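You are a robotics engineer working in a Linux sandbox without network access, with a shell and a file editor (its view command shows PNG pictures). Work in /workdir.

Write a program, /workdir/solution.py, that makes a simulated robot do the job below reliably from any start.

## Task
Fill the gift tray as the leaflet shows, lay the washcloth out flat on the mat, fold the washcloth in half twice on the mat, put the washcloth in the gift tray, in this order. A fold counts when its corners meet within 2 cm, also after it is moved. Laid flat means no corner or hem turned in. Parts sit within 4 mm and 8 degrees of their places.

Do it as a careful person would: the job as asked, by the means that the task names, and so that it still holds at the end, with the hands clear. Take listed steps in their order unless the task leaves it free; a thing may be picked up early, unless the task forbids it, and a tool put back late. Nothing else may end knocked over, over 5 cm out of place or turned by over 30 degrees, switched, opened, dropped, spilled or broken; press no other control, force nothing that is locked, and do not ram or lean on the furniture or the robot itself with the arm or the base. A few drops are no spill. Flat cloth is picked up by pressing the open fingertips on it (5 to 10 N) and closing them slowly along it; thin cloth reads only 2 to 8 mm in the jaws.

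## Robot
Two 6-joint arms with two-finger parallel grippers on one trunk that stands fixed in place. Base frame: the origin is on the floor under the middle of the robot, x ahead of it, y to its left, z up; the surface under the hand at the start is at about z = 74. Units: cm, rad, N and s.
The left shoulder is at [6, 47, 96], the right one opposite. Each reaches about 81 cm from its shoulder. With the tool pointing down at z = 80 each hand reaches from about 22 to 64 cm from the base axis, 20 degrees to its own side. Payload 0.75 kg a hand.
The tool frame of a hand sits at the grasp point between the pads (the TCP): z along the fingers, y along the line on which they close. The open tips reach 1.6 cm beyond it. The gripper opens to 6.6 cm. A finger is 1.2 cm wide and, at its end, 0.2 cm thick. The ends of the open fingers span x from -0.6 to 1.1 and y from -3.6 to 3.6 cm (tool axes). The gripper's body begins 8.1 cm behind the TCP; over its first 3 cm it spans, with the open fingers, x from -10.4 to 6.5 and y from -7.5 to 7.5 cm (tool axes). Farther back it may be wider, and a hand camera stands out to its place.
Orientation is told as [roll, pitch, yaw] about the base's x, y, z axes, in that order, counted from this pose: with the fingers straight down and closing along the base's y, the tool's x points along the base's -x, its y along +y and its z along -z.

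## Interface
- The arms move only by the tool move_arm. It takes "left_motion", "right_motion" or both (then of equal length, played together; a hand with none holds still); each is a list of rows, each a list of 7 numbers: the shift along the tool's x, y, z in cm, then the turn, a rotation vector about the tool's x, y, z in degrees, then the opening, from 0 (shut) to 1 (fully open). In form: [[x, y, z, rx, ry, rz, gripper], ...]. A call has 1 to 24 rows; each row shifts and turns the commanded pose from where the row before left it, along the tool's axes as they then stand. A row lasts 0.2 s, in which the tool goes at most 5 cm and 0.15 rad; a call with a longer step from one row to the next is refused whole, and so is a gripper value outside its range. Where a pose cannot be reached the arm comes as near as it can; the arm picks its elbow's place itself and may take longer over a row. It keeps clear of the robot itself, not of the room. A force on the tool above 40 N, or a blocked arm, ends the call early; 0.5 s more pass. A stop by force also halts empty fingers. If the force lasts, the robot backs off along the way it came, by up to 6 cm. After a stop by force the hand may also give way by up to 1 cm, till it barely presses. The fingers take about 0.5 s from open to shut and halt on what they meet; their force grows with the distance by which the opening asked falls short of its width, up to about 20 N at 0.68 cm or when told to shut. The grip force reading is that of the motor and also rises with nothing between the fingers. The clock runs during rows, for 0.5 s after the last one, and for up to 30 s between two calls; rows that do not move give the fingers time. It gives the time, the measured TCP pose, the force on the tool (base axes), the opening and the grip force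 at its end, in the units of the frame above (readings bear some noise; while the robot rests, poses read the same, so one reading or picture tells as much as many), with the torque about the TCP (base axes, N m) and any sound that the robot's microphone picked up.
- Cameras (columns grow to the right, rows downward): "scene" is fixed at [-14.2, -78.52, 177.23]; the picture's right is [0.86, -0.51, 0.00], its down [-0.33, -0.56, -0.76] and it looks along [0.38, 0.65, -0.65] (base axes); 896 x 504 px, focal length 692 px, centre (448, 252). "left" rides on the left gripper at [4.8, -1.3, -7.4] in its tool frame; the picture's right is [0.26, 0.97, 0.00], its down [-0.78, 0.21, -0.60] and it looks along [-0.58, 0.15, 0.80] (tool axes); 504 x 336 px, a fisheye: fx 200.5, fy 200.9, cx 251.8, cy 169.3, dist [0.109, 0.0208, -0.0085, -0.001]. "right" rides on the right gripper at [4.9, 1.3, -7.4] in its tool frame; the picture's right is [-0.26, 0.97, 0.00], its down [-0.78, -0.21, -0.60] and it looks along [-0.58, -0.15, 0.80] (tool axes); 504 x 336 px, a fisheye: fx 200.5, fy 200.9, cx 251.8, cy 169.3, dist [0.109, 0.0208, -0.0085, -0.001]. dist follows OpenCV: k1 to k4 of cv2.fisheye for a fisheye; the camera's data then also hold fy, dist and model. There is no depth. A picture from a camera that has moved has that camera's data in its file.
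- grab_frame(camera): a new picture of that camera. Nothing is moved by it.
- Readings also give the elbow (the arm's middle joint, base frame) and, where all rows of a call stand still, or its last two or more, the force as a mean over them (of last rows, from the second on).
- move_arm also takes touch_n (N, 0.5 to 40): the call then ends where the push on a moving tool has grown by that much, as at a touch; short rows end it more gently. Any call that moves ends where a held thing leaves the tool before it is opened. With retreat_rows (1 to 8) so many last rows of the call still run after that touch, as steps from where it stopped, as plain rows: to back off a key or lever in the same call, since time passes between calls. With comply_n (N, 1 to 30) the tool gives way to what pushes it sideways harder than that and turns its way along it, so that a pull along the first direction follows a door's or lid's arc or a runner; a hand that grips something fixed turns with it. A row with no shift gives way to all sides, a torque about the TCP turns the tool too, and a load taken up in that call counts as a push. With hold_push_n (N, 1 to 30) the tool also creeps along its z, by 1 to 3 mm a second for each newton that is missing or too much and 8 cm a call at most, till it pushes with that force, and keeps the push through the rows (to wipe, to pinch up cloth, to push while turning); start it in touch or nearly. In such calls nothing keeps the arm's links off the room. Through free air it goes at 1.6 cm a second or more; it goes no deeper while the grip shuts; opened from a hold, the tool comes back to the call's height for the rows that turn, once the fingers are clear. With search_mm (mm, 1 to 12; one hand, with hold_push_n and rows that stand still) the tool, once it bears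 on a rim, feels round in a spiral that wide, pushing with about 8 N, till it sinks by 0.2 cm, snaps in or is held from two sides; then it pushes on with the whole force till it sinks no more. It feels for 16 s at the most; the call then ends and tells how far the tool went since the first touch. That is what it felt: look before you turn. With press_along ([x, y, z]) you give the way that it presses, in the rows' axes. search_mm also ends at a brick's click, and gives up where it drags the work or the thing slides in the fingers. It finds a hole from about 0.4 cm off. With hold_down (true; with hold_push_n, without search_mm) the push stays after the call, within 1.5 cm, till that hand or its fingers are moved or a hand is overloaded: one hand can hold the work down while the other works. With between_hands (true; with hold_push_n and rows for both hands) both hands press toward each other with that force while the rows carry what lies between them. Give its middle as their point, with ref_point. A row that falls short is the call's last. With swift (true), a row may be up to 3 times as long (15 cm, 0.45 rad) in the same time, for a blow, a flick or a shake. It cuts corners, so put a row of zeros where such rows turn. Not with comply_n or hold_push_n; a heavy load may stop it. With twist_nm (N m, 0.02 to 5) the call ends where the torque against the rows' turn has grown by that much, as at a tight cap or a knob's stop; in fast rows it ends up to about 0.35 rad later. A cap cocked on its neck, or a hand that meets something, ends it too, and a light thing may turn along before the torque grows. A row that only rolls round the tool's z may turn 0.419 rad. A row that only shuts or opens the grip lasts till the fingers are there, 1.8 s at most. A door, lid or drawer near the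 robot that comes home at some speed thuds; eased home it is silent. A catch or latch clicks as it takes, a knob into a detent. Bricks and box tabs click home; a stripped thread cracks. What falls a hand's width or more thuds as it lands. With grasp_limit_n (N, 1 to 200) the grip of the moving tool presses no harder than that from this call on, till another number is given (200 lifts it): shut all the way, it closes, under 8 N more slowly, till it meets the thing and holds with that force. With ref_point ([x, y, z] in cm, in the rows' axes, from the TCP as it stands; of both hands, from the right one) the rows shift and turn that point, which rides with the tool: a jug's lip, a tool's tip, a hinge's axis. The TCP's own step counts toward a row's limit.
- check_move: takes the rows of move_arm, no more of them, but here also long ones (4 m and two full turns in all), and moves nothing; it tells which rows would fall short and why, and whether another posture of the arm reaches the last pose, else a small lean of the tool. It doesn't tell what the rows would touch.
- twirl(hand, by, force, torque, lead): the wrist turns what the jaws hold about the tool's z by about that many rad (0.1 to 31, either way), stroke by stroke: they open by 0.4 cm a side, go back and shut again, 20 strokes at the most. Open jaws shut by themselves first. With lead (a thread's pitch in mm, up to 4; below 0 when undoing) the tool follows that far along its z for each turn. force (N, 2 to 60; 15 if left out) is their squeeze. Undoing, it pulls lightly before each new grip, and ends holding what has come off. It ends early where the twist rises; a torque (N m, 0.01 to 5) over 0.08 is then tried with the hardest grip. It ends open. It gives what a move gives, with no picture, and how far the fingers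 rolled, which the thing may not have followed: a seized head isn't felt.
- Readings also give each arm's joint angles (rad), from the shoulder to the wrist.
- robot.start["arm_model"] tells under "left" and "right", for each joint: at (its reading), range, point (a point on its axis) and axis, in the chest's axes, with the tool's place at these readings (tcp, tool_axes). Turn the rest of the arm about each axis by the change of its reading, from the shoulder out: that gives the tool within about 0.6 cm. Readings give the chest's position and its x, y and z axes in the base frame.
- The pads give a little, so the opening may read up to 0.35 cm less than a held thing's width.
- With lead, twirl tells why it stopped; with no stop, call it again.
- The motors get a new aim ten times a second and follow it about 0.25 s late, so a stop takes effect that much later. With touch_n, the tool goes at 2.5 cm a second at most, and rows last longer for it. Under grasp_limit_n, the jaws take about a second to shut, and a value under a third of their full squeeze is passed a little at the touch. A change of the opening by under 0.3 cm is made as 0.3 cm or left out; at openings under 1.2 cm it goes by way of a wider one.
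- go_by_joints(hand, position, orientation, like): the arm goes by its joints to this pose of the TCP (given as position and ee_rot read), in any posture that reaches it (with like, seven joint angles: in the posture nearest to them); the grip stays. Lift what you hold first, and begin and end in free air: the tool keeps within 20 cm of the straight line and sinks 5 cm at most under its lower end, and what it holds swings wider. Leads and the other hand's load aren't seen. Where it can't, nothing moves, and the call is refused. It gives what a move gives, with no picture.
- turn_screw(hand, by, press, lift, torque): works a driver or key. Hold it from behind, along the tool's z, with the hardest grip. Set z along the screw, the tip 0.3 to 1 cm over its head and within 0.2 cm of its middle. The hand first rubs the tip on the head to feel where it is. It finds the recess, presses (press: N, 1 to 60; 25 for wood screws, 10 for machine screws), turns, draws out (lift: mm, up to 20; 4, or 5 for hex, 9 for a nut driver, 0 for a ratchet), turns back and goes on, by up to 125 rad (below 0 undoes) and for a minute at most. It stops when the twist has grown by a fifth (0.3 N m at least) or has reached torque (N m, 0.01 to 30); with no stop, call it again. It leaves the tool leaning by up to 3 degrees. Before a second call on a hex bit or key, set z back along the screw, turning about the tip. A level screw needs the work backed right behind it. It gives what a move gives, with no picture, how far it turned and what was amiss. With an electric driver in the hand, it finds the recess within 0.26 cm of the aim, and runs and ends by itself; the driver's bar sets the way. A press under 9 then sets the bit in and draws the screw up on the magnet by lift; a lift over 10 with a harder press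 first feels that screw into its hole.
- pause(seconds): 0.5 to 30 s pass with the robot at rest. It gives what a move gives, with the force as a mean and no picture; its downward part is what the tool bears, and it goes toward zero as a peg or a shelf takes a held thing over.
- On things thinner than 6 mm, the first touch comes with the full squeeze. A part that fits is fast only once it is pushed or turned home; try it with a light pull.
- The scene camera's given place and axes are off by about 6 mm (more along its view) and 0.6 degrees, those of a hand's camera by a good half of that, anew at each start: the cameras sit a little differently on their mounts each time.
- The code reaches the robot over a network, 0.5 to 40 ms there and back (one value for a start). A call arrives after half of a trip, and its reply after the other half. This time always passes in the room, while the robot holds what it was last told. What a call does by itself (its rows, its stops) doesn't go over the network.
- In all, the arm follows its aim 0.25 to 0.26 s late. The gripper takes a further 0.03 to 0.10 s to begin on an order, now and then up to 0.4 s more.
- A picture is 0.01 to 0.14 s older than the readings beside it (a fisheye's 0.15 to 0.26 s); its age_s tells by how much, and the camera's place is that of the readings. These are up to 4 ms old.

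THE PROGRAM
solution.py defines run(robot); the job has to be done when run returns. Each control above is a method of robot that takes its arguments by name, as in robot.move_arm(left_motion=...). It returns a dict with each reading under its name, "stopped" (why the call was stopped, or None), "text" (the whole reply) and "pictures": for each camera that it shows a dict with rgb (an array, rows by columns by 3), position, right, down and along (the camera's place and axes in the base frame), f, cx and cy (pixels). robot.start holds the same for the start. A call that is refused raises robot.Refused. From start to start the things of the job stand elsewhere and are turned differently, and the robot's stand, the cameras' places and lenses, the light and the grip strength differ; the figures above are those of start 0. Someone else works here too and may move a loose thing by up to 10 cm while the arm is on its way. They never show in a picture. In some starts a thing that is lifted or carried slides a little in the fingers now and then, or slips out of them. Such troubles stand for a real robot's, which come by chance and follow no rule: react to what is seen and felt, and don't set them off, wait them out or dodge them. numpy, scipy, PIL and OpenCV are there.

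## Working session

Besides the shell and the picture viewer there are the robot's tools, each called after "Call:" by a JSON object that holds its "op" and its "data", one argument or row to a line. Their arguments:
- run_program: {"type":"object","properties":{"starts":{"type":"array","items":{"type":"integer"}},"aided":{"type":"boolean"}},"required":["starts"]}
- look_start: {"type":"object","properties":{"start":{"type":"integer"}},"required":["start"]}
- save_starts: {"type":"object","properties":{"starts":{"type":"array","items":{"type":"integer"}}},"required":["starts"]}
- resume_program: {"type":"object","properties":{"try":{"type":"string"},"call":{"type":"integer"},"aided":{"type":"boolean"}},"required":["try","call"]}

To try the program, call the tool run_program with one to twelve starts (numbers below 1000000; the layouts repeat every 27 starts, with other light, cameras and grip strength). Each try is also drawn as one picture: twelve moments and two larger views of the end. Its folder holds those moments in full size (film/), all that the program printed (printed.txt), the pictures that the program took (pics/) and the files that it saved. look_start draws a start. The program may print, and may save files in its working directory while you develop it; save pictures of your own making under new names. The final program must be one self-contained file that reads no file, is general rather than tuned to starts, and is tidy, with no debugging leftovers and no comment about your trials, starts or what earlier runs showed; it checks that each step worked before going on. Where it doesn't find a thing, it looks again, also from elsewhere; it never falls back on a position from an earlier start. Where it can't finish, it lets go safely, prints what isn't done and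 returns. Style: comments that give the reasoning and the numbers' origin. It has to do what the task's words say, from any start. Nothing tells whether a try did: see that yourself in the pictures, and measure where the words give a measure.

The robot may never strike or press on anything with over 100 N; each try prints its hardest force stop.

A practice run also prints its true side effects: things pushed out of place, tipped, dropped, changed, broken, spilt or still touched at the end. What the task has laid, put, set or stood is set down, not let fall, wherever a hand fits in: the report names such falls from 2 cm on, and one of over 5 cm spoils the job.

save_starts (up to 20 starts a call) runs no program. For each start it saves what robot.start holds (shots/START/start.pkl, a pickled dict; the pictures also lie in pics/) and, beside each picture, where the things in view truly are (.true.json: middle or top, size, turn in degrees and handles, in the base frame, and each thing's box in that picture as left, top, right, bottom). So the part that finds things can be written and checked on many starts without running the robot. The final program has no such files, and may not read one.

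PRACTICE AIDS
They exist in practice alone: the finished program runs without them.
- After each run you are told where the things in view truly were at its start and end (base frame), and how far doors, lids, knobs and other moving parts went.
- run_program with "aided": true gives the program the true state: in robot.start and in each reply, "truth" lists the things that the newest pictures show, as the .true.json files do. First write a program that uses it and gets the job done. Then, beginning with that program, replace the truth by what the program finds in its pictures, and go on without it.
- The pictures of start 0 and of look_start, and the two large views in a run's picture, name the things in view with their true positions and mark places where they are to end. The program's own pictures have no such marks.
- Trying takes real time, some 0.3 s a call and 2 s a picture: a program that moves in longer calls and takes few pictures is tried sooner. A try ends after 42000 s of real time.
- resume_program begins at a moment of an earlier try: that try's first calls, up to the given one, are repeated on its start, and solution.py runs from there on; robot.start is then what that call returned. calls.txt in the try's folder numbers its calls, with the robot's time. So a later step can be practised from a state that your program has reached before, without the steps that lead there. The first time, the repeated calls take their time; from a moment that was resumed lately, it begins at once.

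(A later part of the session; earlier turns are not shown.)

```bash
cd /workdir && cat src/a_core.py
```

```text
import copy
import itertools

import cv2
import numpy as np
from scipy.ndimage import gaussian_filter1d, minimum_filter1d
from scipy.optimize import least_squares
from scipy.spatial.distance import cdist

TABLE = 74.0      # height of the table top; all heights are calibrated to it
TIP = 1.6         # the fingertips reach this far beyond the TCP
TIPS = np.array([0.4, 0.0, TIP])   # the middle between their ends, in the tool frame
FULL_OPEN = 6.6   # widest opening of the jaws
UP = np.array([0.0, 0.0, 1.0])
DOWN_AXES = np.diag([-1.0, 1.0, -1.0])   # tool axes at roll = pitch = yaw = 0


class Trouble(Exception):
    """A step did not work; the text says which."""


class Lost(Trouble):
    """A move, a grasp or a placing failed in a way that is worth another try."""


# ---------------------------------------------------------------------------
# Poses (4 x 4 matrices, cm; angles named yaw or tilt are in degrees)
# ---------------------------------------------------------------------------

def rot(vector):
    return cv2.Rodrigues(np.array(vector, float))[0]


def rotvec(R):
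    axis = np.array([R[2, 1] - R[1, 2], R[0, 2] - R[2, 0], R[1, 0] - R[0, 1]]) / 2
    sin, cos = np.linalg.norm(axis), (np.trace(R) - 1) / 2
    if cos < -0.9:
        return cv2.Rodrigues(np.ascontiguousarray(R))[0].ravel()
    return axis * (np.arctan2(sin, cos) / sin if sin > 1e-12 else 1.0)


def pose(position=(0, 0, 0), R=None):
    M = np.eye(4)
    M[:3, 3] = position
    if R is not None:
        M[:3, :3] = R
    return M


def spin(yaw):
    return rot(UP * np.radians(yaw))


def upright(x, y, z, yaw):
    return pose((x, y, z), spin(yaw))


def yaw_of(M):
    return bearing(M[:2, 0])


def bearing(v):
    return np.degrees(np.arctan2(v[1], v[0]))


def heading(yaw):
    return spin(yaw)[:, 0]


def wrap(angle, period=360.0):
    return (angle + period / 2) % period - period / 2


def unit(v):
    return v / np.maximum(np.linalg.norm(v, axis=-1, keepdims=True), 1e-9)


def norm(v):
    return np.linalg.norm(v, axis=-1)


def inv(M):
    return pose(-M[:3, :3].T @ M[:3, 3], M[:3, :3].T)


def apply(M, points):
    return np.asarray(points, float) @ M[:3, :3].T + M[:3, 3]


def from_six(v):
    return pose(v[:3], rot(v[3:]))


def to_six(M):
    return np.r_[M[:3, 3], rotvec(M[:3, :3])]


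def shifted(M, by):
    return pose(M[:3, 3] + by, M[:3, :3])


def raised(M, height):
    return shifted(M, UP * height)


def orthonormal(R):
    u, _, vt = np.linalg.svd(R)
    return u @ vt


def camera_pose(picture):
    axes = np.c_[picture["right"], picture["down"], picture["along"]]
    return pose(picture["position"], orthonormal(axes))


# ---------------------------------------------------------------------------
# Arms
# ---------------------------------------------------------------------------

JOINTS = [0, 1, 3, 4, 5, 6]   # the third of the seven readings is a dummy
HAND_LENGTH = 20.0            # wrist centre to TCP, from the arm model
WRIST_REACH = 59.3            # upper arm 30.6 + forearm 30, less a bend of the elbow
ELBOW_LIMIT = 2.47            # the arm silently stays short of bends over about 2.53 rad
# Friction and gravity leave each joint this far from its aim (rad) after a move
# up (1) or down (-1) its range. They are first values; each arm refines them.
JOINT_LAG = {1: (-0.006, 0.002, 0.0, -0.005, -0.004, -0.008), -1: (0.006, 0.022, 0.02, 0.005, 0.006, 0.008)}
# The robot keeps these corners of the hand (fingers, rail, camera, back; tool
# axes) off its base plate. They and the limits come from check_move's answers.
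HAND_CORNERS = np.array([[x, side * y, z] for side in (1, -1) for x, y, z in (
    (1.5, 3.6, 1.6), (2.2, 4.9, -1.0), (-1.6, 4.9, -1.0), (3.3, 7.4, -4.2), (-3.4, 7.4, -4.2), (6.6, 1.5, -6.4),
    (-9.8, 2.0, -9.5))])
PLATE_FRONT, PLATE_TOP = 18.7, 84.5


class Arm:
    """Kinematics and state of one arm.

    The readings come from the motors and are off by constant joint offsets.
    `nominal` maps joints to the pose that the robot reports and is commanded
    in; `true` maps them to where the hand really is, once calibrated.
    """

    def __init__(self, name, start):
        model = start["arm_model"][name]
        chest = np.array(start["chest position"])
        self.name = name
        self.side = 1 if name == "left" else -1
        self.rest = np.array(model["at"])[JOINTS]
        self.range = np.array(model["range"])[JOINTS]
        self.points = np.array(model["point"])[JOINTS] + chest
        self.axes = unit(np.array(model["axis"])[JOINTS])
        self.home = pose(model["tcp"] + chest, orthonormal(np.array(model["tool_axes"]).T))
        self.shoulder = self.points[1]
        self.errors = np.zeros(18)   # joint offsets, camera mount, arm base
        self.lag = {way: np.array(lag) for way, lag in JOINT_LAG.items()}
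        self.opening, self.view = 1.0, None
        self.read(start)
        self.lose_aim()
        self.mounts = [to_six(inv(self.nominal(self.q)) @ camera_pose(start["pictures"][name]))]

    def read(self, reply):
        roll, pitch, yaw = reply[self.name + "_ee_rot"]
        R = rot([0, 0, yaw]) @ rot([0, pitch, 0]) @ rot([roll, 0, 0]) @ DOWN_AXES
        # The pose is told to 0.1 mm, the joints only to 1 mrad: refine them.
        joints = np.array(reply[self.name + "_joint angles"])[JOINTS]
        self.q = self.invert(pose(reply[self.name + "_position"], R), joints)
        self.force = np.array(reply[self.name + "_contact_force"])
        self.width = reply[self.name + "_gripper_width"]
        self.squeeze = reply[self.name + "_gripper_force"]

    def chain(self, q):
        """Tool pose and its Jacobian by the product of the joints' turns."""
        M, axes, points = np.eye(4), [], []
        for axis, point, angle in zip(self.axes, self.points, q - self.rest):
            axes.append(M[:3, :3] @ axis)
            points.append(apply(M, point))
            R = rot(axis * angle)
            M = M @ pose(point - R @ point, R)
        M = M @ self.home
        return M, np.vstack([np.cross(axes, M[:3, 3] - np.array(points)).T, np.array(axes).T])

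    def nominal(self, q):
        return self.chain(q)[0]

    def invert(self, target, q):
        """Damped Newton steps from q to the joints of a nominal pose."""
        scale = np.r_[1, 1, 1, [HAND_LENGTH] * 3]
        for _ in range(40):
            M, J = self.chain(q)
            miss = scale * np.r_[target[:3, 3] - M[:3, 3], rotvec(target[:3, :3] @ M[:3, :3].T)]
            if np.abs(miss).max() < 1e-3:
                break
            J = J * scale[:, None]
            step = np.linalg.solve(J.T @ J + 0.05 * np.eye(6), J.T @ miss)
            q = q + step / max(1.0, np.abs(step).max() / 0.4)
        return q

    def base(self, errors):
        return pose(self.shoulder) @ from_six(errors[12:]) @ pose(-self.shoulder)

    def true(self, q, errors=None):
        errors = self.errors if errors is None else errors
        return self.base(errors) @ self.nominal(q + errors[:6])

    def mount(self, errors=None):
        """True pose of the camera in the tool frame."""
        errors = self.errors if errors is None else errors
        return from_six(errors[6:12]) @ self.told_mount()

    def told_mount(self):
        return from_six(np.mean(self.mounts, axis=0))

    @property
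    def tool(self):
        return self.true(self.q)

    pose = tool

    def solve(self, target, reach=WRIST_REACH):
        """Joints (elbow up, wrist unflipped) for a true pose, or None."""
        target = inv(self.base(self.errors)) @ target
        wrist = target[:3, 3] - HAND_LENGTH * target[:3, 2] - self.shoulder
        if norm(wrist) > reach:
            return None
        azimuth = np.radians(bearing(wrist))
        q = np.array([azimuth * self.axes[0, 2], 0.3, 1.4, 0.0, 1.2, 0.0])
        sideways = self.nominal(q)[:3, :2].T @ target[:3, 0]
        q[5] = np.arctan2(sideways[1], sideways[0]) * np.sign(self.axes[5] @ self.home[:3, 2])
        q = self.invert(target, q)
        if norm(to_six(inv(self.nominal(q)) @ target)) > 0.02:
            return None
        q = q - self.errors[:6]
        q[5] = wrap(q[5], 2 * np.pi)
        inside = (q > self.range[:, 0] + 0.05) & (q < self.range[:, 1] - 0.05)
        # A nearly straight wrist would make the forearm spin: keep it bent.
        return q if inside.all() and q[4] > 0.15 and abs(q[3]) < 1.4 else None

    def meets_plate(self, M):
        x, y, z = apply(M, HAND_CORNERS).T
        # The arms' own feet stand on the plate and are taller.
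        wall = np.where(np.abs(np.abs(y) - abs(self.shoulder[1])) < 12, PLATE_TOP + 6, PLATE_TOP)
        return ((x < PLATE_FRONT) & (z < wall)).any()

    def can(self, *poses):
        """Whether the arm reaches all these poses with some room to spare."""
        for M in poses:
            q = None if self.meets_plate(M) else self.solve(M, WRIST_REACH - 0.5)
            if q is None or q[2] > ELBOW_LIMIT:
                return False
        return True

    def azimuth(self, point):
        return bearing(np.asarray(point)[:2] - self.shoulder[:2])

    def hand(self, point, yaw, tilt=0.0, lean=None, held=(0, 0, 0)):
        """Tool pose with its point `held` at a place: fingers down and the camera
        looking along yaw, then tilted so that the fingers point toward the
        direction lean (away from the shoulder, if none is given)."""
        lean = self.azimuth(point) if lean is None else lean
        R = rot(np.radians(tilt) * heading(lean - 90)) @ spin(yaw) @ DOWN_AXES
        return pose(np.array(point) - R @ held, R)

    def leaning(self, M, held=(0, 0, 0)):
        """A pose, tilted about a point of the tool as far as the arm needs to reach it."""
        point = apply(M, held)
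        for tilt in np.radians(np.arange(0, 70, 2)):
            R = rot(tilt * heading(self.azimuth(point) - 90)) @ M[:3, :3]
            if norm(point - R @ held - HAND_LENGTH * R[:, 2] - self.shoulder) < WRIST_REACH - 1.5:
                break
        return pose(point - R @ held, R)

    def reaching(self, point, yaw, tilt=0.0, held=(0, 0, 0)):
        return self.leaning(self.hand(point, yaw, tilt, None, held), held)

    def viewing(self, point, distance, yaw, tilt=0.0, ahead=8.0):
        """A pose from which the camera sees a point so many degrees ahead of the
        fingers' direction. The fingers leave -8 to 18 degrees free."""
        for more in range(int(tilt), 75, 3):
            M = self.hand(point, yaw, more)
            sight = rot([0, -np.radians(ahead), 0])[:, 2]
            M[:3, 3] = point - M[:3, :3] @ (distance * sight + self.mount()[:3, 3])
            if self.can(M):
                return M
        return None

    def lose_aim(self):
        """Rows count from the robot's aim, which is unknown at first and after a
        stop or a push. The next long free move shows it again."""
        self.aim, self.lost_aim = self.q - (self.lag[1] + self.lag[-1]) / 2, True

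    def aim_for(self, q, q_from):
        """The aim that friction turns into the joints q, coming from q_from."""
        ways = [q - q_from > 0.002, q - q_from < -0.002]
        return q - np.select(ways, [self.lag[1], self.lag[-1]], self.q - self.aim)

    def learn(self, turned):
        """After a free move, joints that slid show their lag, or else the aim."""
        slid = np.abs(turned) > 0.03
        surplus = (self.q - self.aim - np.where(turned > 0, self.lag[1], self.lag[-1])) * slid
        if self.lost_aim or np.abs(surplus).max() > 0.04:
            self.aim, self.lost_aim = self.aim + surplus, slid.sum() < 5
        else:
            for way in self.lag:
                self.lag[way] += 0.25 * surplus * (np.sign(turned) == way)


def eased(count):
    """Shares of a path after each of so many rows, slower at both ends."""
    middle = np.arange(count) + 0.5
    steps = np.minimum(1.0, np.minimum(middle, count - middle) / 1.5)
    return np.cumsum(steps) / steps.sum()


class Body:
    """Both arms: motion, grip and pictures."""

    def __init__(self, robot):
        self.robot = robot
        self.left, self.right = self.arms = [Arm(name, robot.start) for name in ("left", "right")]
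        self.moved = False
        self.table_colour = {}

    def call(self, control, **arguments):
        try:
            reply = getattr(self.robot, control)(**arguments)
        except self.robot.Refused as refusal:
            raise Trouble(f"{control} was refused: {refusal}") from None
        for arm in self.arms:
            arm.read(reply)
        self.moved = control != "pause"
        return reply

    def pause(self, seconds=0.5):
        self.call("pause", seconds=seconds)

    @staticmethod
    def line(arm, start, end, count):
        """Rows for a straight way of the TCP. The orientation follows the
        joints, so that the wrist turns the way that its range allows."""
        first, last = arm.nominal(start), arm.nominal(end)
        rows, before = [], first
        for share in eased(count):
            M = arm.nominal(start + share * (end - start))
            M[:3, 3] = first[:3, 3] + share * (last[:3, 3] - first[:3, 3])
            rows.append(to_six(inv(before) @ M))
            before = M
        return np.array(rows)

    def play(self, aims, speed=20.0, openings=None, **options):
        """Runs the arms together through their lists of aims; False if stopped."""
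        rows = {arm: [] for arm in aims}
        for leg in range(len(next(iter(aims.values())))):
            for count in itertools.count(1):
                lines = [self.line(arm, ([arm.aim] + way)[leg], way[leg], count) for arm, way in aims.items()]
                steps = np.vstack(lines)
                # A row lasts 0.2 s and may turn by 0.15 rad.
                if norm(steps[:, :3]).max() <= speed * 0.2 and norm(steps[:, 3:]).max() <= 0.145:
                    break
            for arm, steps in zip(aims, lines):
                rows[arm].extend(steps)
        for arm, way in aims.items():
            if openings and arm in openings:
                arm.opening = float(np.clip(openings[arm] / FULL_OPEN, 0, 1))
            rows[arm] = [[*map(float, row[:3]), *map(float, np.degrees(row[3:])), arm.opening]
                         for row in rows[arm]]
            arm.aim = way[-1]
        for first in range(0, len(rows[arm]), 24):
            motions = {arm.name + "_motion": rows[arm][first:first + 24] for arm in aims}
            reply = self.call("move_arm", **motions, **options)
            if reply["stopped"] or "out of reach" in reply["text"]:
                for arm in aims:
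                    arm.lose_aim()
                return False
        return True

    def move_both(self, paths, speed=20.0, openings=None, free=True, **options):
        """Moves hands through lists of true poses; False if stopped on the way.
        `free` says that nothing but a light load acts on the hands at the end."""
        aims, last_start = {}, {}
        for arm, path in paths.items():
            joints = [arm.solve(M, WRIST_REACH + 0.7) for M in path]
            if any(q is None for q in joints):
                raise Lost(f"the {arm.name} hand cannot reach {path[-1][:3, 3].round()}")
            aims[arm] = [arm.aim_for(q, before) for q, before in zip(joints, [arm.q] + joints)]
            last_start[arm] = ([arm.q] + joints)[-2]
        arrived = self.play(aims, speed, openings, **options)
        if arrived and free:
            for arm in paths:
                arm.learn(arm.q - last_start[arm])
        return arrived

    def move(self, arm, *path, speed=20.0, opening=None, **options):
        return self.move_both({arm: path}, speed, None if opening is None else {arm: opening}, **options)

    def creep(self, arm, target, point=(0, 0, 0), within=0.12, tries=3):
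        """Corrects a pose in free air till a point of the tool is where the target
        has it. Every move scatters by about 1 mm, so less is a matter of luck."""
        def miss():
            return norm((apply(arm.tool, point) - apply(target, point)) * (1, 1, 0.5))

        for _ in range(tries):
            if miss() < within:
                break
            self.move(arm, target, speed=5.0)
        return miss()

    def push(self, arm, force, rows, opening=None, **options):
        """Presses straight down with a force for so many rows; then, if an
        opening is given, the jaws go to it while the push lasts."""
        motion = [[0.0] * 6 + [arm.opening]] * rows
        if opening is not None:
            arm.opening = opening / FULL_OPEN
            motion += [[0.0] * 6 + [arm.opening]] * 2
        reply = self.call("move_arm", **{arm.name + "_motion": motion}, hold_push_n=force,
                          press_along=(-arm.tool[2, :3]).tolist(), **options)
        arm.lose_aim()
        return reply

    def grip(self, arms, opening, limit=200):
        """Sets the jaws of one or two hands; the second row lets them settle."""
        arms = arms if isinstance(arms, (list, tuple)) else [arms]
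        for arm in arms:
            arm.opening = float(np.clip(opening / FULL_OPEN, 0, 1))
        motions = {arm.name + "_motion": [[0.0] * 6 + [arm.opening]] * 2 for arm in arms}
        self.call("move_arm", **motions, grasp_limit_n=limit)

    def look(self, arm):
        """A picture from a hand, with the calibrated pose of its camera."""
        if self.moved:
            self.pause()   # pictures are 0.26 s old, and the arm trails by as much
        picture = self.robot.grab_frame(camera=arm.name)["pictures"][arm.name]
        told = camera_pose(picture)
        if len(arm.mounts) < 6:
            arm.mounts.append(to_six(inv(arm.nominal(arm.q)) @ told))
        arm.q = arm.invert(told @ inv(arm.told_mount()), arm.q)
        view = View(picture, arm.tool @ arm.mount(), arm)
        if arm.name not in self.table_colour:
            self.table_colour[arm.name] = view.find_table_colour()
        view.balance(self.table_colour[arm.name])
        arm.view = view
        return view
```

```bash
cd /workdir && cat src/g_outline.py src/h_spread.py
```

```text
# ---------------------------------------------------------------------------
# The cloth as seen from above
# ---------------------------------------------------------------------------

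CLOTH_SIDE = 29.7   # measured on the flat cloth
CELL = 0.2          # the size of a pixel on the table, seen from 40 cm


def cloth_hull(views, area):
    """Points that all pictures show as cloth: the room that it may take."""
    layers = []
    for z in TABLE + np.array([0.5, 2.0, 3.5, 5.0]):
        grid = level_grid(*area, 1.0, z)
        seen, cloth = (sum(view.at(image(view), grid) for view in views) for image in
                       (lambda view: view.clear, lambda view: view.mask("cloth")))
        layers.append(grid[(seen > 1.5) & (cloth > 0.7 * seen)])
    return np.vstack(layers)


class Tip:
    """A convex corner of the outline: its number on the outline, its place, the
    direction in which it points and its angles (degrees) at 2.5 and 6 cm from it."""

    def __init__(self, index, point, outward, angles):
        self.index, self.point, self.outward, self.angles = index, point, outward, angles
        # A true corner of the cloth is square at both distances.
        self.squareness = np.exp(-np.sum(((np.array(angles) - 90) / (28, 35)) ** 2))


class Outline:
    """The largest patch of a level plane that no picture shows as anything but cloth.
    A part that stands up hides ground from one side only, so two sides give its footprint."""

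    def __init__(self, views, area, z=MAT_TOP + 0.25):
        grid = level_grid(*area, CELL, z)
        shown = np.array([view.at(view.clear, grid) > 0.99 for view in views])
        cloth = np.where(shown, [view.at(view.mask("cloth"), grid) for view in views], 1.0).min(0)
        seen = shown.any(0)
        patch = cv2.morphologyEx(np.uint8((cloth > 0.5) & seen), cv2.MORPH_CLOSE, disc(2))
        patch = cv2.morphologyEx(patch, cv2.MORPH_OPEN, disc(1))
        contours = cv2.findContours(patch, cv2.RETR_EXTERNAL, cv2.CHAIN_APPROX_NONE)[0]
        contour = max(contours, key=cv2.contourArea, default=np.zeros((1, 1, 2), np.int32))
        self.area = cv2.contourArea(contour) * CELL ** 2
        columns, rows = contour[:, 0].T
        # Evenly spaced points, anticlockwise, and whether the pictures show what lies beyond each.
        points = gaussian_filter1d(grid[rows, columns], 1.2, axis=0, mode="wrap")
        lengths = np.cumsum(norm(points - np.roll(points, 1, axis=0)))
        marks = np.arange(0, lengths[-1] + 1e-9, CELL)
        self.points = np.array([np.interp(marks, lengths, axis) for axis in points.T]).T
        open_view = cv2.erode(np.uint8(seen), disc(2), borderValue=0)
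        self.real = np.interp(marks, lengths, open_view[rows, columns]) > 0.99
        self.middle = self.points.mean(0)

    def angles(self, distance):
        """The inner angle at each point, between the points so far before and after it."""
        before, after = (np.roll(self.points, int(way * distance / CELL), axis=0) - self.points for way in (1, -1))
        return np.degrees(np.arctan2(np.cross(after, before)[:, 2], (before * after).sum(1))) % 360, unit(unit(before) + unit(after))

    def tips(self):
        (near, inward), (far, _) = self.angles(2.5), self.angles(6.0)
        span = int(2.5 / CELL)
        sharpest = minimum_filter1d(near, 2 * span + 1, mode="wrap")
        whole = minimum_filter1d(self.real, 2 * span + 1, mode="wrap")
        return [Tip(k, self.points[k], -inward[k], (near[k], far[k]))
                for k in np.flatnonzero((near == sharpest) & (near < 140) & whole)]

    def hems(self, step):
        """Points at even steps along the outline, as tips that are not square at all."""
        along = unit(np.roll(self.points, -8, axis=0) - np.roll(self.points, 8, axis=0))
        return [Tip(k, self.points[k], np.cross(along[k], UP), (180, 180))
                for k in range(0, len(self.points), int(step / CELL)) if self.real[k]]

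    def bulge(self, first, second):
        """How far the outline stands out, and in, from the straight line between two of
        its points, going anticlockwise from the first."""
        part = np.roll(self.points, -first, axis=0)[:(second - first) % len(self.points) + 1]
        beside = np.cross(part - part[0], unit(part[-1] - part[0]))[:, 2]
        return beside.max(), -beside.min()

    def chord(self, outward, length):
        """The middle of the foremost line across a corner that is so long, and how far
        behind the corner's tip it lies: half its length, if the corner is square and single."""
        aside = np.cross(UP, outward)
        points = self.points[np.argsort(-self.points @ outward)]
        low, high = np.minimum.accumulate(points @ aside), np.maximum.accumulate(points @ aside)
        k = np.argmax(high - low >= length)
        return points[k] + ((low[k] + high[k]) / 2 - points[k] @ aside) * aside, (points[0] - points[k]) @ outward

    def box(self):
        """The corners of the four-sided figure whose sides fit the outline, anticlockwise,
        and the farthest that the outline strays from it."""
        corners = cv2.boxPoints(cv2.minAreaRect(np.float32(self.points[:, :2]))).astype(float)
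        corners = corners[np.argsort([bearing(corner - corners.mean(0)) for corner in corners])]
        points = self.points[:, :2]
        for _ in range(3):
            along = unit(np.roll(corners, -1, axis=0) - corners)
            normals = np.c_[along[:, 1], -along[:, 0]]
            beside = points @ normals.T - (corners * normals).sum(1)
            lines = []
            for side in range(4):
                own = points[(beside.argmax(1) == side) & self.real]
                own = own if len(own) > 5 else corners[[side, (side + 1) % 4]]
                dx, dy, x, y = cv2.fitLine(np.float32(own), cv2.DIST_HUBER, 0.3, 0.01, 0.01).ravel()
                lines.append(np.cross([x, y, 1.0], [x + dx, y + dy, 1.0]))
            crossings = np.cross(np.roll(lines, 1, axis=0), lines)
            corners = crossings[:, :2] / np.where(np.abs(crossings[:, 2:]) < 1e-6, 1e-6, crossings[:, 2:])
        stray = max(np.abs(beside.max(1)).max(), cdist(corners, points).min(1).max() - 0.4)
        return np.c_[corners, np.full(4, self.points[0, 2])], stray


# ---------------------------------------------------------------------------
# Laying the cloth out flat
# ---------------------------------------------------------------------------

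CLOTH_LAYER = 0.25   # one layer, as the jaws read it
HOVER = 11.0         # from this height the camera sees 4 cm round the fingertips' aim
PRESS = 0.8          # the arm gives by 1 cm to 8 N, so an aim this deep presses with 6 N
PINCH = 4.0          # the opening before a pinch; it takes up about half as much cloth


def tips_of(M):
    return apply(M, TIPS)


def level(v):
    return np.asarray(v) * (1, 1, 0)


class Pinch:
    """A way to pinch a tip: the hand's yaw and pose, and how far inside the tip it aims."""

    def __init__(self, tip, yaw, inset, tool, cost):
        self.tip, self.yaw, self.inset, self.tool, self.cost = tip, yaw, inset, tool, cost


class Spreader(Packer):
    """Cloth that hangs from two points has true corners lowest, and they come to lie
    free when it is laid down trailing. Hung from two neighbouring corners it is a flat
    sheet. So it is laid again and again, from the two tips that look most like these."""

    def cloth_centre(self):
        """Where the flat cloth is to lie: wholly on the mat, and else between the arms
        and 42 cm ahead, so that its near corners are clear of the robot's plate."""
        x, y = self.mat[:2, 3]
        return np.array([np.clip(42, x - 2.8, x + 2.4), np.clip(0, y - 3, y + 3), MAT_TOP])

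    def clear_of_things(self, M, opening):
        return not self.clashes(M, hand_solids(opening, 0.8), self.obstacles())

    def hands_meet(self, tools):
        """Whether the hands come within 2 cm, along the line between them, if one or both go to new poses."""
        left, right = (tools.get(arm, arm.tool) for arm in self.arms)
        across = unit(level((left - right)[:3, 3]))
        return (apply(left, HAND_CORNERS) @ across).min() - (apply(right, HAND_CORNERS) @ across).max() < 2

    def go(self, paths, speed=25.0, **options):
        if not self.move_both(paths, speed, **options):
            raise Lost("a hand was stopped on its way")

    # ---- looking

    def see_cloth(self):
        """Pictures of the cloth's last place, from more sides till all its outline is seen."""
        centre, views = np.r_[self.cloth_at[:2], MAT_TOP], []
        arms = [arm for arm in self.arms if arm.side * centre[1] > -22]
        for arm in self.arms:
            self.rise(arm)
            if arm not in arms:
                self.make_way(arm, pose(centre))
        for turn, ahead in ((90, 0), (0, -10), (0, 9)):
            poses = {arm: arm.viewing(centre + (ahead, 8 * arm.side * (len(arms) - 1), 0), 38, -arm.side * turn, 15, 7)
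                     for arm in arms}
            poses = {arm: M for arm, M in poses.items() if M is not None}
            if poses:
                self.go({arm: [M] for arm, M in poses.items()}, openings={arm: FULL_OPEN for arm in poses})
                views += [self.look(arm) for arm in poses]
                outline = Outline(views, ((14, centre[1] - 32), (72, centre[1] + 32)))
                if len(views) > 1 and outline.real.all():
                    break
        return outline if views else None

    def find_cloth(self):
        """The cloth's outline. If it isn't where it was left, the whole table is searched."""
        for turn in (0, 60, None):
            outline = self.see_cloth()
            # Even heaped or folded twice it covers some 200 square cm.
            if outline and outline.area > 100 and outline.real.mean() > 0.8:
                self.cloth_at = outline.middle
                return outline
            if turn is not None:
                self.cloth_at = Outline(self.survey(turn), self.area()).middle
        raise Trouble("the washcloth was not found")

    def on_mat(self, corners):
        return np.abs(apply(inv(self.mat), corners)[:, :2]).max() < MAT_HALF

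    def lies_flat(self, outline):
        """A corner that is turned in strays from the square, and a hem shortens two sides."""
        corners, stray = outline.box()
        sides = norm(corners - np.roll(corners, 1, axis=0))
        say("flat?", sides, round(stray, 2), round(outline.area), corners[:, :2].ravel())
        return outline.real.mean() > 0.9 and stray < 0.9 and np.abs(sides - CLOTH_SIDE).max() < 1.2

    # ---- pinching

    def pinch_pose(self, arm, point, yaw, opening=PINCH):
        """The most upright pose with the fingertips on a point, or None. Both have to
        touch, so the hand may lean only about the line along which they close."""
        for tilt in sorted(range(-42, 43, 6), key=abs):
            M = Grip(point + UP * 0.6 * abs(np.sin(np.radians(tilt))), yaw + 90, 0, opening, tilt).tool
            if arm.can(raised(M, -PRESS), self.above(arm, M)) and self.clear_of_things(M, opening):
                # The wrist needs some roll left for the moves that follow.
                return M if abs(arm.solve(M)[5]) < 2.75 else None
        return None

    @staticmethod
    def above(arm, M):
        return arm.leaning(backed(M, HOVER))

    def inside_tip(self, tip, inset):
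        point = tip.point - inset * tip.outward
        return np.r_[point[:2], self.floor(point) + CLOTH_LAYER]

    def pinches(self, arm, tip):
        """The ways in which a hand can pinch a tip, best first. Closing along the tip's
        direction, one finger stays outside and the other draws the tip up between them.
        Closing across it, both have to stand on the cloth. After a miss they aim farther in."""
        found = []
        for turn in range(-180, 180, 30):
            across = abs(np.sin(np.radians(turn)))
            yaw, inset = bearing(tip.outward) + 90 + turn, 0.5 + 1.6 * across ** 2 + min(self.misses, 2)
            M = self.pinch_pose(arm, self.inside_tip(tip, inset), yaw)
            if M is not None:
                yaw = arm.azimuth(tip.point) + wrap(yaw - arm.azimuth(tip.point))
                found.append(Pinch(tip, yaw, inset, M, 0.5 * across ** 2 + lean_of(M) / 120))
        return sorted(found, key=lambda pinch: pinch.cost)

    def press_and_close(self, targets, depth=PRESS):
        """Presses open fingertips on the cloth and shuts them; returns where they came down."""
        self.go({arm: [backed(M, 1.6)] for arm, M in targets.items()}, 15)
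        self.go({arm: [backed(M, 0.9)] for arm, M in targets.items()}, 5)
        self.go({arm: [raised(M, -depth)] for arm, M in targets.items()}, 4, free=False)
        places = {arm: tips_of(arm.tool) for arm in targets}
        forces = [arm.force.copy() for arm in targets]
        self.grip(list(targets), 0)
        say("pinch", *[f"{arm.name} off {places[arm] - tips_of(M)} F {f} w {arm.width} lean {lean_of(M):.0f}" for (arm, M), f in zip(targets.items(), forces)])
        return places

    def take_tip(self, arm, pinch):
        """From above a tip: sees where it now is, and pinches it."""
        before = pinch.tip
        outline = Outline([self.look(arm)], (before.point[:2] - 11, before.point[:2] + 11))
        # The other hand's pinch draws the cloth along by up to 4 cm. A mere hem is the last choice.
        found = [(norm(tip.point - before.point) + extra, tip) for extra, tips in ((0, outline.tips()), (3.5, outline.hems(0.6)))
                 for tip in tips if tip.outward @ before.outward > 0.5]
        distance, tip = min(found, key=lambda pair: pair[0], default=(np.inf, None))
        if distance > 5.5:
            raise Lost("the cloth's tip is no longer where it was")
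        say("tip moved", (tip.point - before.point)[:2], np.round(tip.angles))
        M = self.pinch_pose(arm, self.inside_tip(tip, pinch.inset), pinch.yaw)
        if M is None:
            options = [option for option in self.pinches(arm, tip) if not self.hands_meet({arm: option.tool})]
            if not options:
                raise Lost("the cloth's tip is out of reach")
            M, pinch.yaw = options[0].tool, options[0].yaw
            self.go({arm: [self.above(arm, M)]})
        self.press_and_close({arm: M})
        if arm.width < CLOTH_LAYER / 2:
            self.misses += 1
            raise Lost(f"the {arm.name} hand missed the cloth")
        return tips_of(M)

    # ---- carrying

    @staticmethod
    def carrying(arm, point, yaw):
        return arm.reaching(point, yaw, 0, TIPS)

    def lay_paths(self, holds, end, way, length, drag):
        """Paths that lay down cloth which hangs so long, with the hands ending round a point.
        `holds` gives each hand's offset and yaw. The hands advance by `drag` more than they sink,
        most of it while the lowest hem lands, so that it is swept back and not turned under."""
        steps = ((-length - drag, length + 2.5), (2.5 - length - drag / 3, length - 2.5), (-3, 3.2), (0, 1.0))
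        return {arm: [self.carrying(arm, end + offset + along * way + height * UP, yaw) for along, height in steps]
                for arm, (offset, yaw) in holds.items()}

    def feasible(self, paths):
        return all(arm.can(*path) and all(self.clear_of_things(M, 3.0) for M in path[-2:]) for arm, path in paths.items())

    def release(self, arms, way=np.zeros(3), opening=3.0):
        """Opens the jaws and draws them off the way that the pinched part should fall."""
        self.grip(arms, opening)
        paths = {arm: [arm.leaning(shifted(arm.tool, way + height * UP), TIPS) for height in (2.5, 11)] for arm in arms}
        for arm, path in paths.items():
            if not arm.can(*path):
                path[:] = [backed(arm.tool, distance) for distance in (2.5, 11)]
        self.move_both(paths, 12)

    def put_down(self):
        """After a mishap, lowers whatever cloth the hands hold before they let go."""
        arms = [arm for arm in self.arms if arm.opening == 0]
        holding = [arm for arm in arms if arm.width > CLOTH_LAYER / 2 and tips_of(arm.tool)[2] > MAT_TOP + 4]
        paths = {}
        for arm in holding:
            x, y = np.clip(tips_of(arm.tool)[:2], self.mat[:2, 3] - (8, 14), self.mat[:2, 3] + 14)
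            paths[arm] = [self.carrying(arm, (x, y, MAT_TOP + 3), -arm.side * 45)]
        if paths:
            self.move_both(paths, 12)
        if arms:
            self.release(arms)

    # ---- laying it out with one hand

    def lane(self, arm):
        """Paths for trailing the cloth from one corner, 40 cm long, across free ground
        where both hands can reach it and as near to its place on the mat as that allows."""
        points, choices = self.obstacles()[::5, :2], []
        goal = self.cloth_centre()
        for x, y, turn in itertools.product((38, 41), np.arange(-12, 13, 3), (15, 30, 45)):
            way = heading(-arm.side * (90 + turn))
            end = np.array([x, y, MAT_TOP]) + 19 * way
            # The cloth is narrow at the hand, and 12 cm to either side farther back.
            room = min(cdist([(end - back * way)[:2]], points).min() - width for back, width in ((0, 4), (15, 11), (27, 12), (39, 5)))
            choices.append((abs(y - goal[1] / 2) + turn / 10 + 3 * max(0.0, -room) + max(0.0, 31 - end[0]), len(choices), end, way))
        for _, _, end, way in sorted(choices):
            paths = self.lay_paths({arm: (0, -arm.side * 45)}, end, way, 37.5, 2)
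            if self.feasible(paths):
                return paths, end, way
        raise Trouble("there is no room to lay the washcloth down")

    def lay_from_one(self, arm, pinch):
        paths, end, way = self.lane(arm)
        self.make_way(self.other(arm), pose((0, -arm.side * 30, 0)))
        self.go({arm: [self.above(arm, pinch.tool)]}, openings={arm: PINCH})
        point = self.take_tip(arm, pinch)
        # Straight up at first, so that the cloth is not dragged over its neighbours.
        self.go({arm: [self.carrying(arm, point + UP * height, pinch.yaw) for height in (3, 24)]}, 15)
        self.cloth_at, self.held = end - 19 * way, [end]
        self.go(paths, 16)
        self.release([arm], way)

    # ---- laying it out with both hands

    def pair_score(self, outline, first, second):
        """How much two tips look like neighbouring corners that have not just been tried."""
        distance = norm(first.point - second.point)
        crooked = min(sum(outline.bulge(a.index, b.index)) for a, b in ((first, second), (second, first)))
        hem = np.exp(-((distance - 29) / 3) ** 2 - (crooked / 3.5) ** 2)
        tried = sum(any(norm(tip.point - point) < 6 for point in self.held) for tip in (first, second))
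        return (first.squareness + second.squareness + hem - 0.08 * max(0.0, 25 - distance, distance - 31)
                - (0, 0.15, 1.5)[tried])

    def best_pair(self, outline, options):
        """Pinches for both hands, or None. The tips are to end side by side, and a hand that
        turns against that swing would leave a twist in the cloth."""
        best, chosen = 0.0, None
        pairs = [(self.pair_score(outline, left, right), left, right) for left, right in itertools.permutations(outline.tips(), 2)
                 if 19 < norm(left.point - right.point) < 38 and (left.point - right.point)[1] > -6]
        for score, left, right in sorted(pairs, key=lambda pair: -pair[0]):
            swing = wrap(90 - bearing(left.point - right.point))
            if score <= best:
                break
            for pinches in itertools.product(options(self.left, left), options(self.right, right)):
                twists = sum(abs(pinch.yaw + swing + 90 * arm.side) > 90 for arm, pinch in zip(self.arms, pinches))
                value = score - sum(pinch.cost for pinch in pinches) / 2 - 0.25 * twists - abs(swing) / 400
                if value > best and not self.hands_meet({arm: pinch.tool for arm, pinch in zip(self.arms, pinches)}):
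                    best, chosen = value, pinches
        say("pair", round(best, 2), *[f"{p.tip.point[:2]} sq {p.tip.squareness:.2f} cost {p.cost:.2f}" for p in chosen or ()])
        return chosen

    def abreast(self, middle, span, swing=0.0, yaws=None):
        """Both hands side by side round a point, their line turned by so many degrees."""
        return {arm: [self.carrying(arm, middle + arm.side * span / 2 * heading(90 + swing),
                                    yaws[arm] if yaws else -45 * arm.side)] for arm in self.arms}

    def span(self):
        return norm(tips_of(self.left.tool) - tips_of(self.right.tool))

    def stretch(self, middle, span):
        """Draws the hands apart till they fall short by 0.8 cm, which takes 3 N."""
        while span < 33 and self.span() > span - 0.8:
            span = max(span + 2.0, 23.0)
            self.go(self.abreast(middle, span), 8, free=False)
            say("stretch", round(span, 1), round(self.span(), 2), self.left.force, self.right.force, self.left.width, self.right.width)
        return self.span() - 0.2

    def lay_from_two(self, pinches):
        pinches, points = dict(zip(self.arms, pinches)), {}
        self.go({arm: [self.above(arm, pinch.tool)] for arm, pinch in pinches.items()}, openings={arm: PINCH for arm in pinches})
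        self.held = [pinch.tip.point for pinch in pinches.values()]
        # The tip that is harder to reach comes first, before it is drawn farther away.
        for arm, pinch in sorted(pinches.items(), key=lambda item: -lean_of(item[1].tool)):
            points[arm] = self.take_tip(arm, pinch)
            # A little slack lets the other pinch draw the cloth its way.
            slack = 1.2 * unit(pinches[self.other(arm)].tip.point - points[arm])
            self.go({arm: [self.carrying(arm, points[arm] + slack + 3 * UP, pinch.yaw)]}, 10)
        line = level(points[self.left] - points[self.right])
        centre, span, swing = self.cloth_centre(), norm(line) - 1.2, wrap(bearing(line) - 90)
        start, top = sum(points.values()) / 2, centre + (-18, 0, 34)
        halfway = self.abreast((start + top) / 2 + 4 * UP, span, swing / 2,
                               {arm: (pinch.yaw - 45 * arm.side) / 2 for arm, pinch in pinches.items()})
        self.go({arm: halfway[arm] + path for arm, path in self.abreast(top, min(span, 33)).items()}, 16)
        span = self.stretch(top, min(span, 33))
        way = np.array([1.0, 0.0, 0.0])
        holds = {arm: (arm.side * span / 2 * heading(90), -45 * arm.side) for arm in self.arms}
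        # The pinches have taken up 2.4 cm of the cloth.
        length = CLOTH_SIDE - 2.4
        end = centre + (length - CLOTH_SIDE / 2) * way
        self.cloth_at, self.held = centre, [end + offset + 2 * way for offset, _ in holds.values()]
        self.go(self.lay_paths(holds, end, way, length, 5), 14, free=False)
        self.release(self.arms, way)

    def lay_again(self, outline, afresh):
        """Lays the cloth down anew: from two tips if there are two, or else from one.
        `afresh` asks for one that is no corner, since cloth that hangs from there opens."""
        known = {}

        def options(arm, tip):
            if (arm, tip.index) not in known:
                known[arm, tip.index] = self.pinches(arm, tip)
            return known[arm, tip.index]

        pair = None if afresh else self.best_pair(outline, options)
        if pair:
            return self.lay_from_two(pair)
        tips = outline.tips() + outline.hems(8)
        for tip in sorted(tips, key=lambda tip: self.chance.uniform(0, 0.3 + self.misses) + tip.squareness * (1 if afresh else -1)):
            for arm in sorted(self.arms, key=lambda arm: -arm.side * tip.point[1]):
                if options(arm, tip):
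                    say("one hand", arm.name, tip.point[:2], round(tip.squareness, 2))
                    return self.lay_from_one(arm, options(arm, tip)[0])
        raise Trouble("the washcloth lies out of reach")
```

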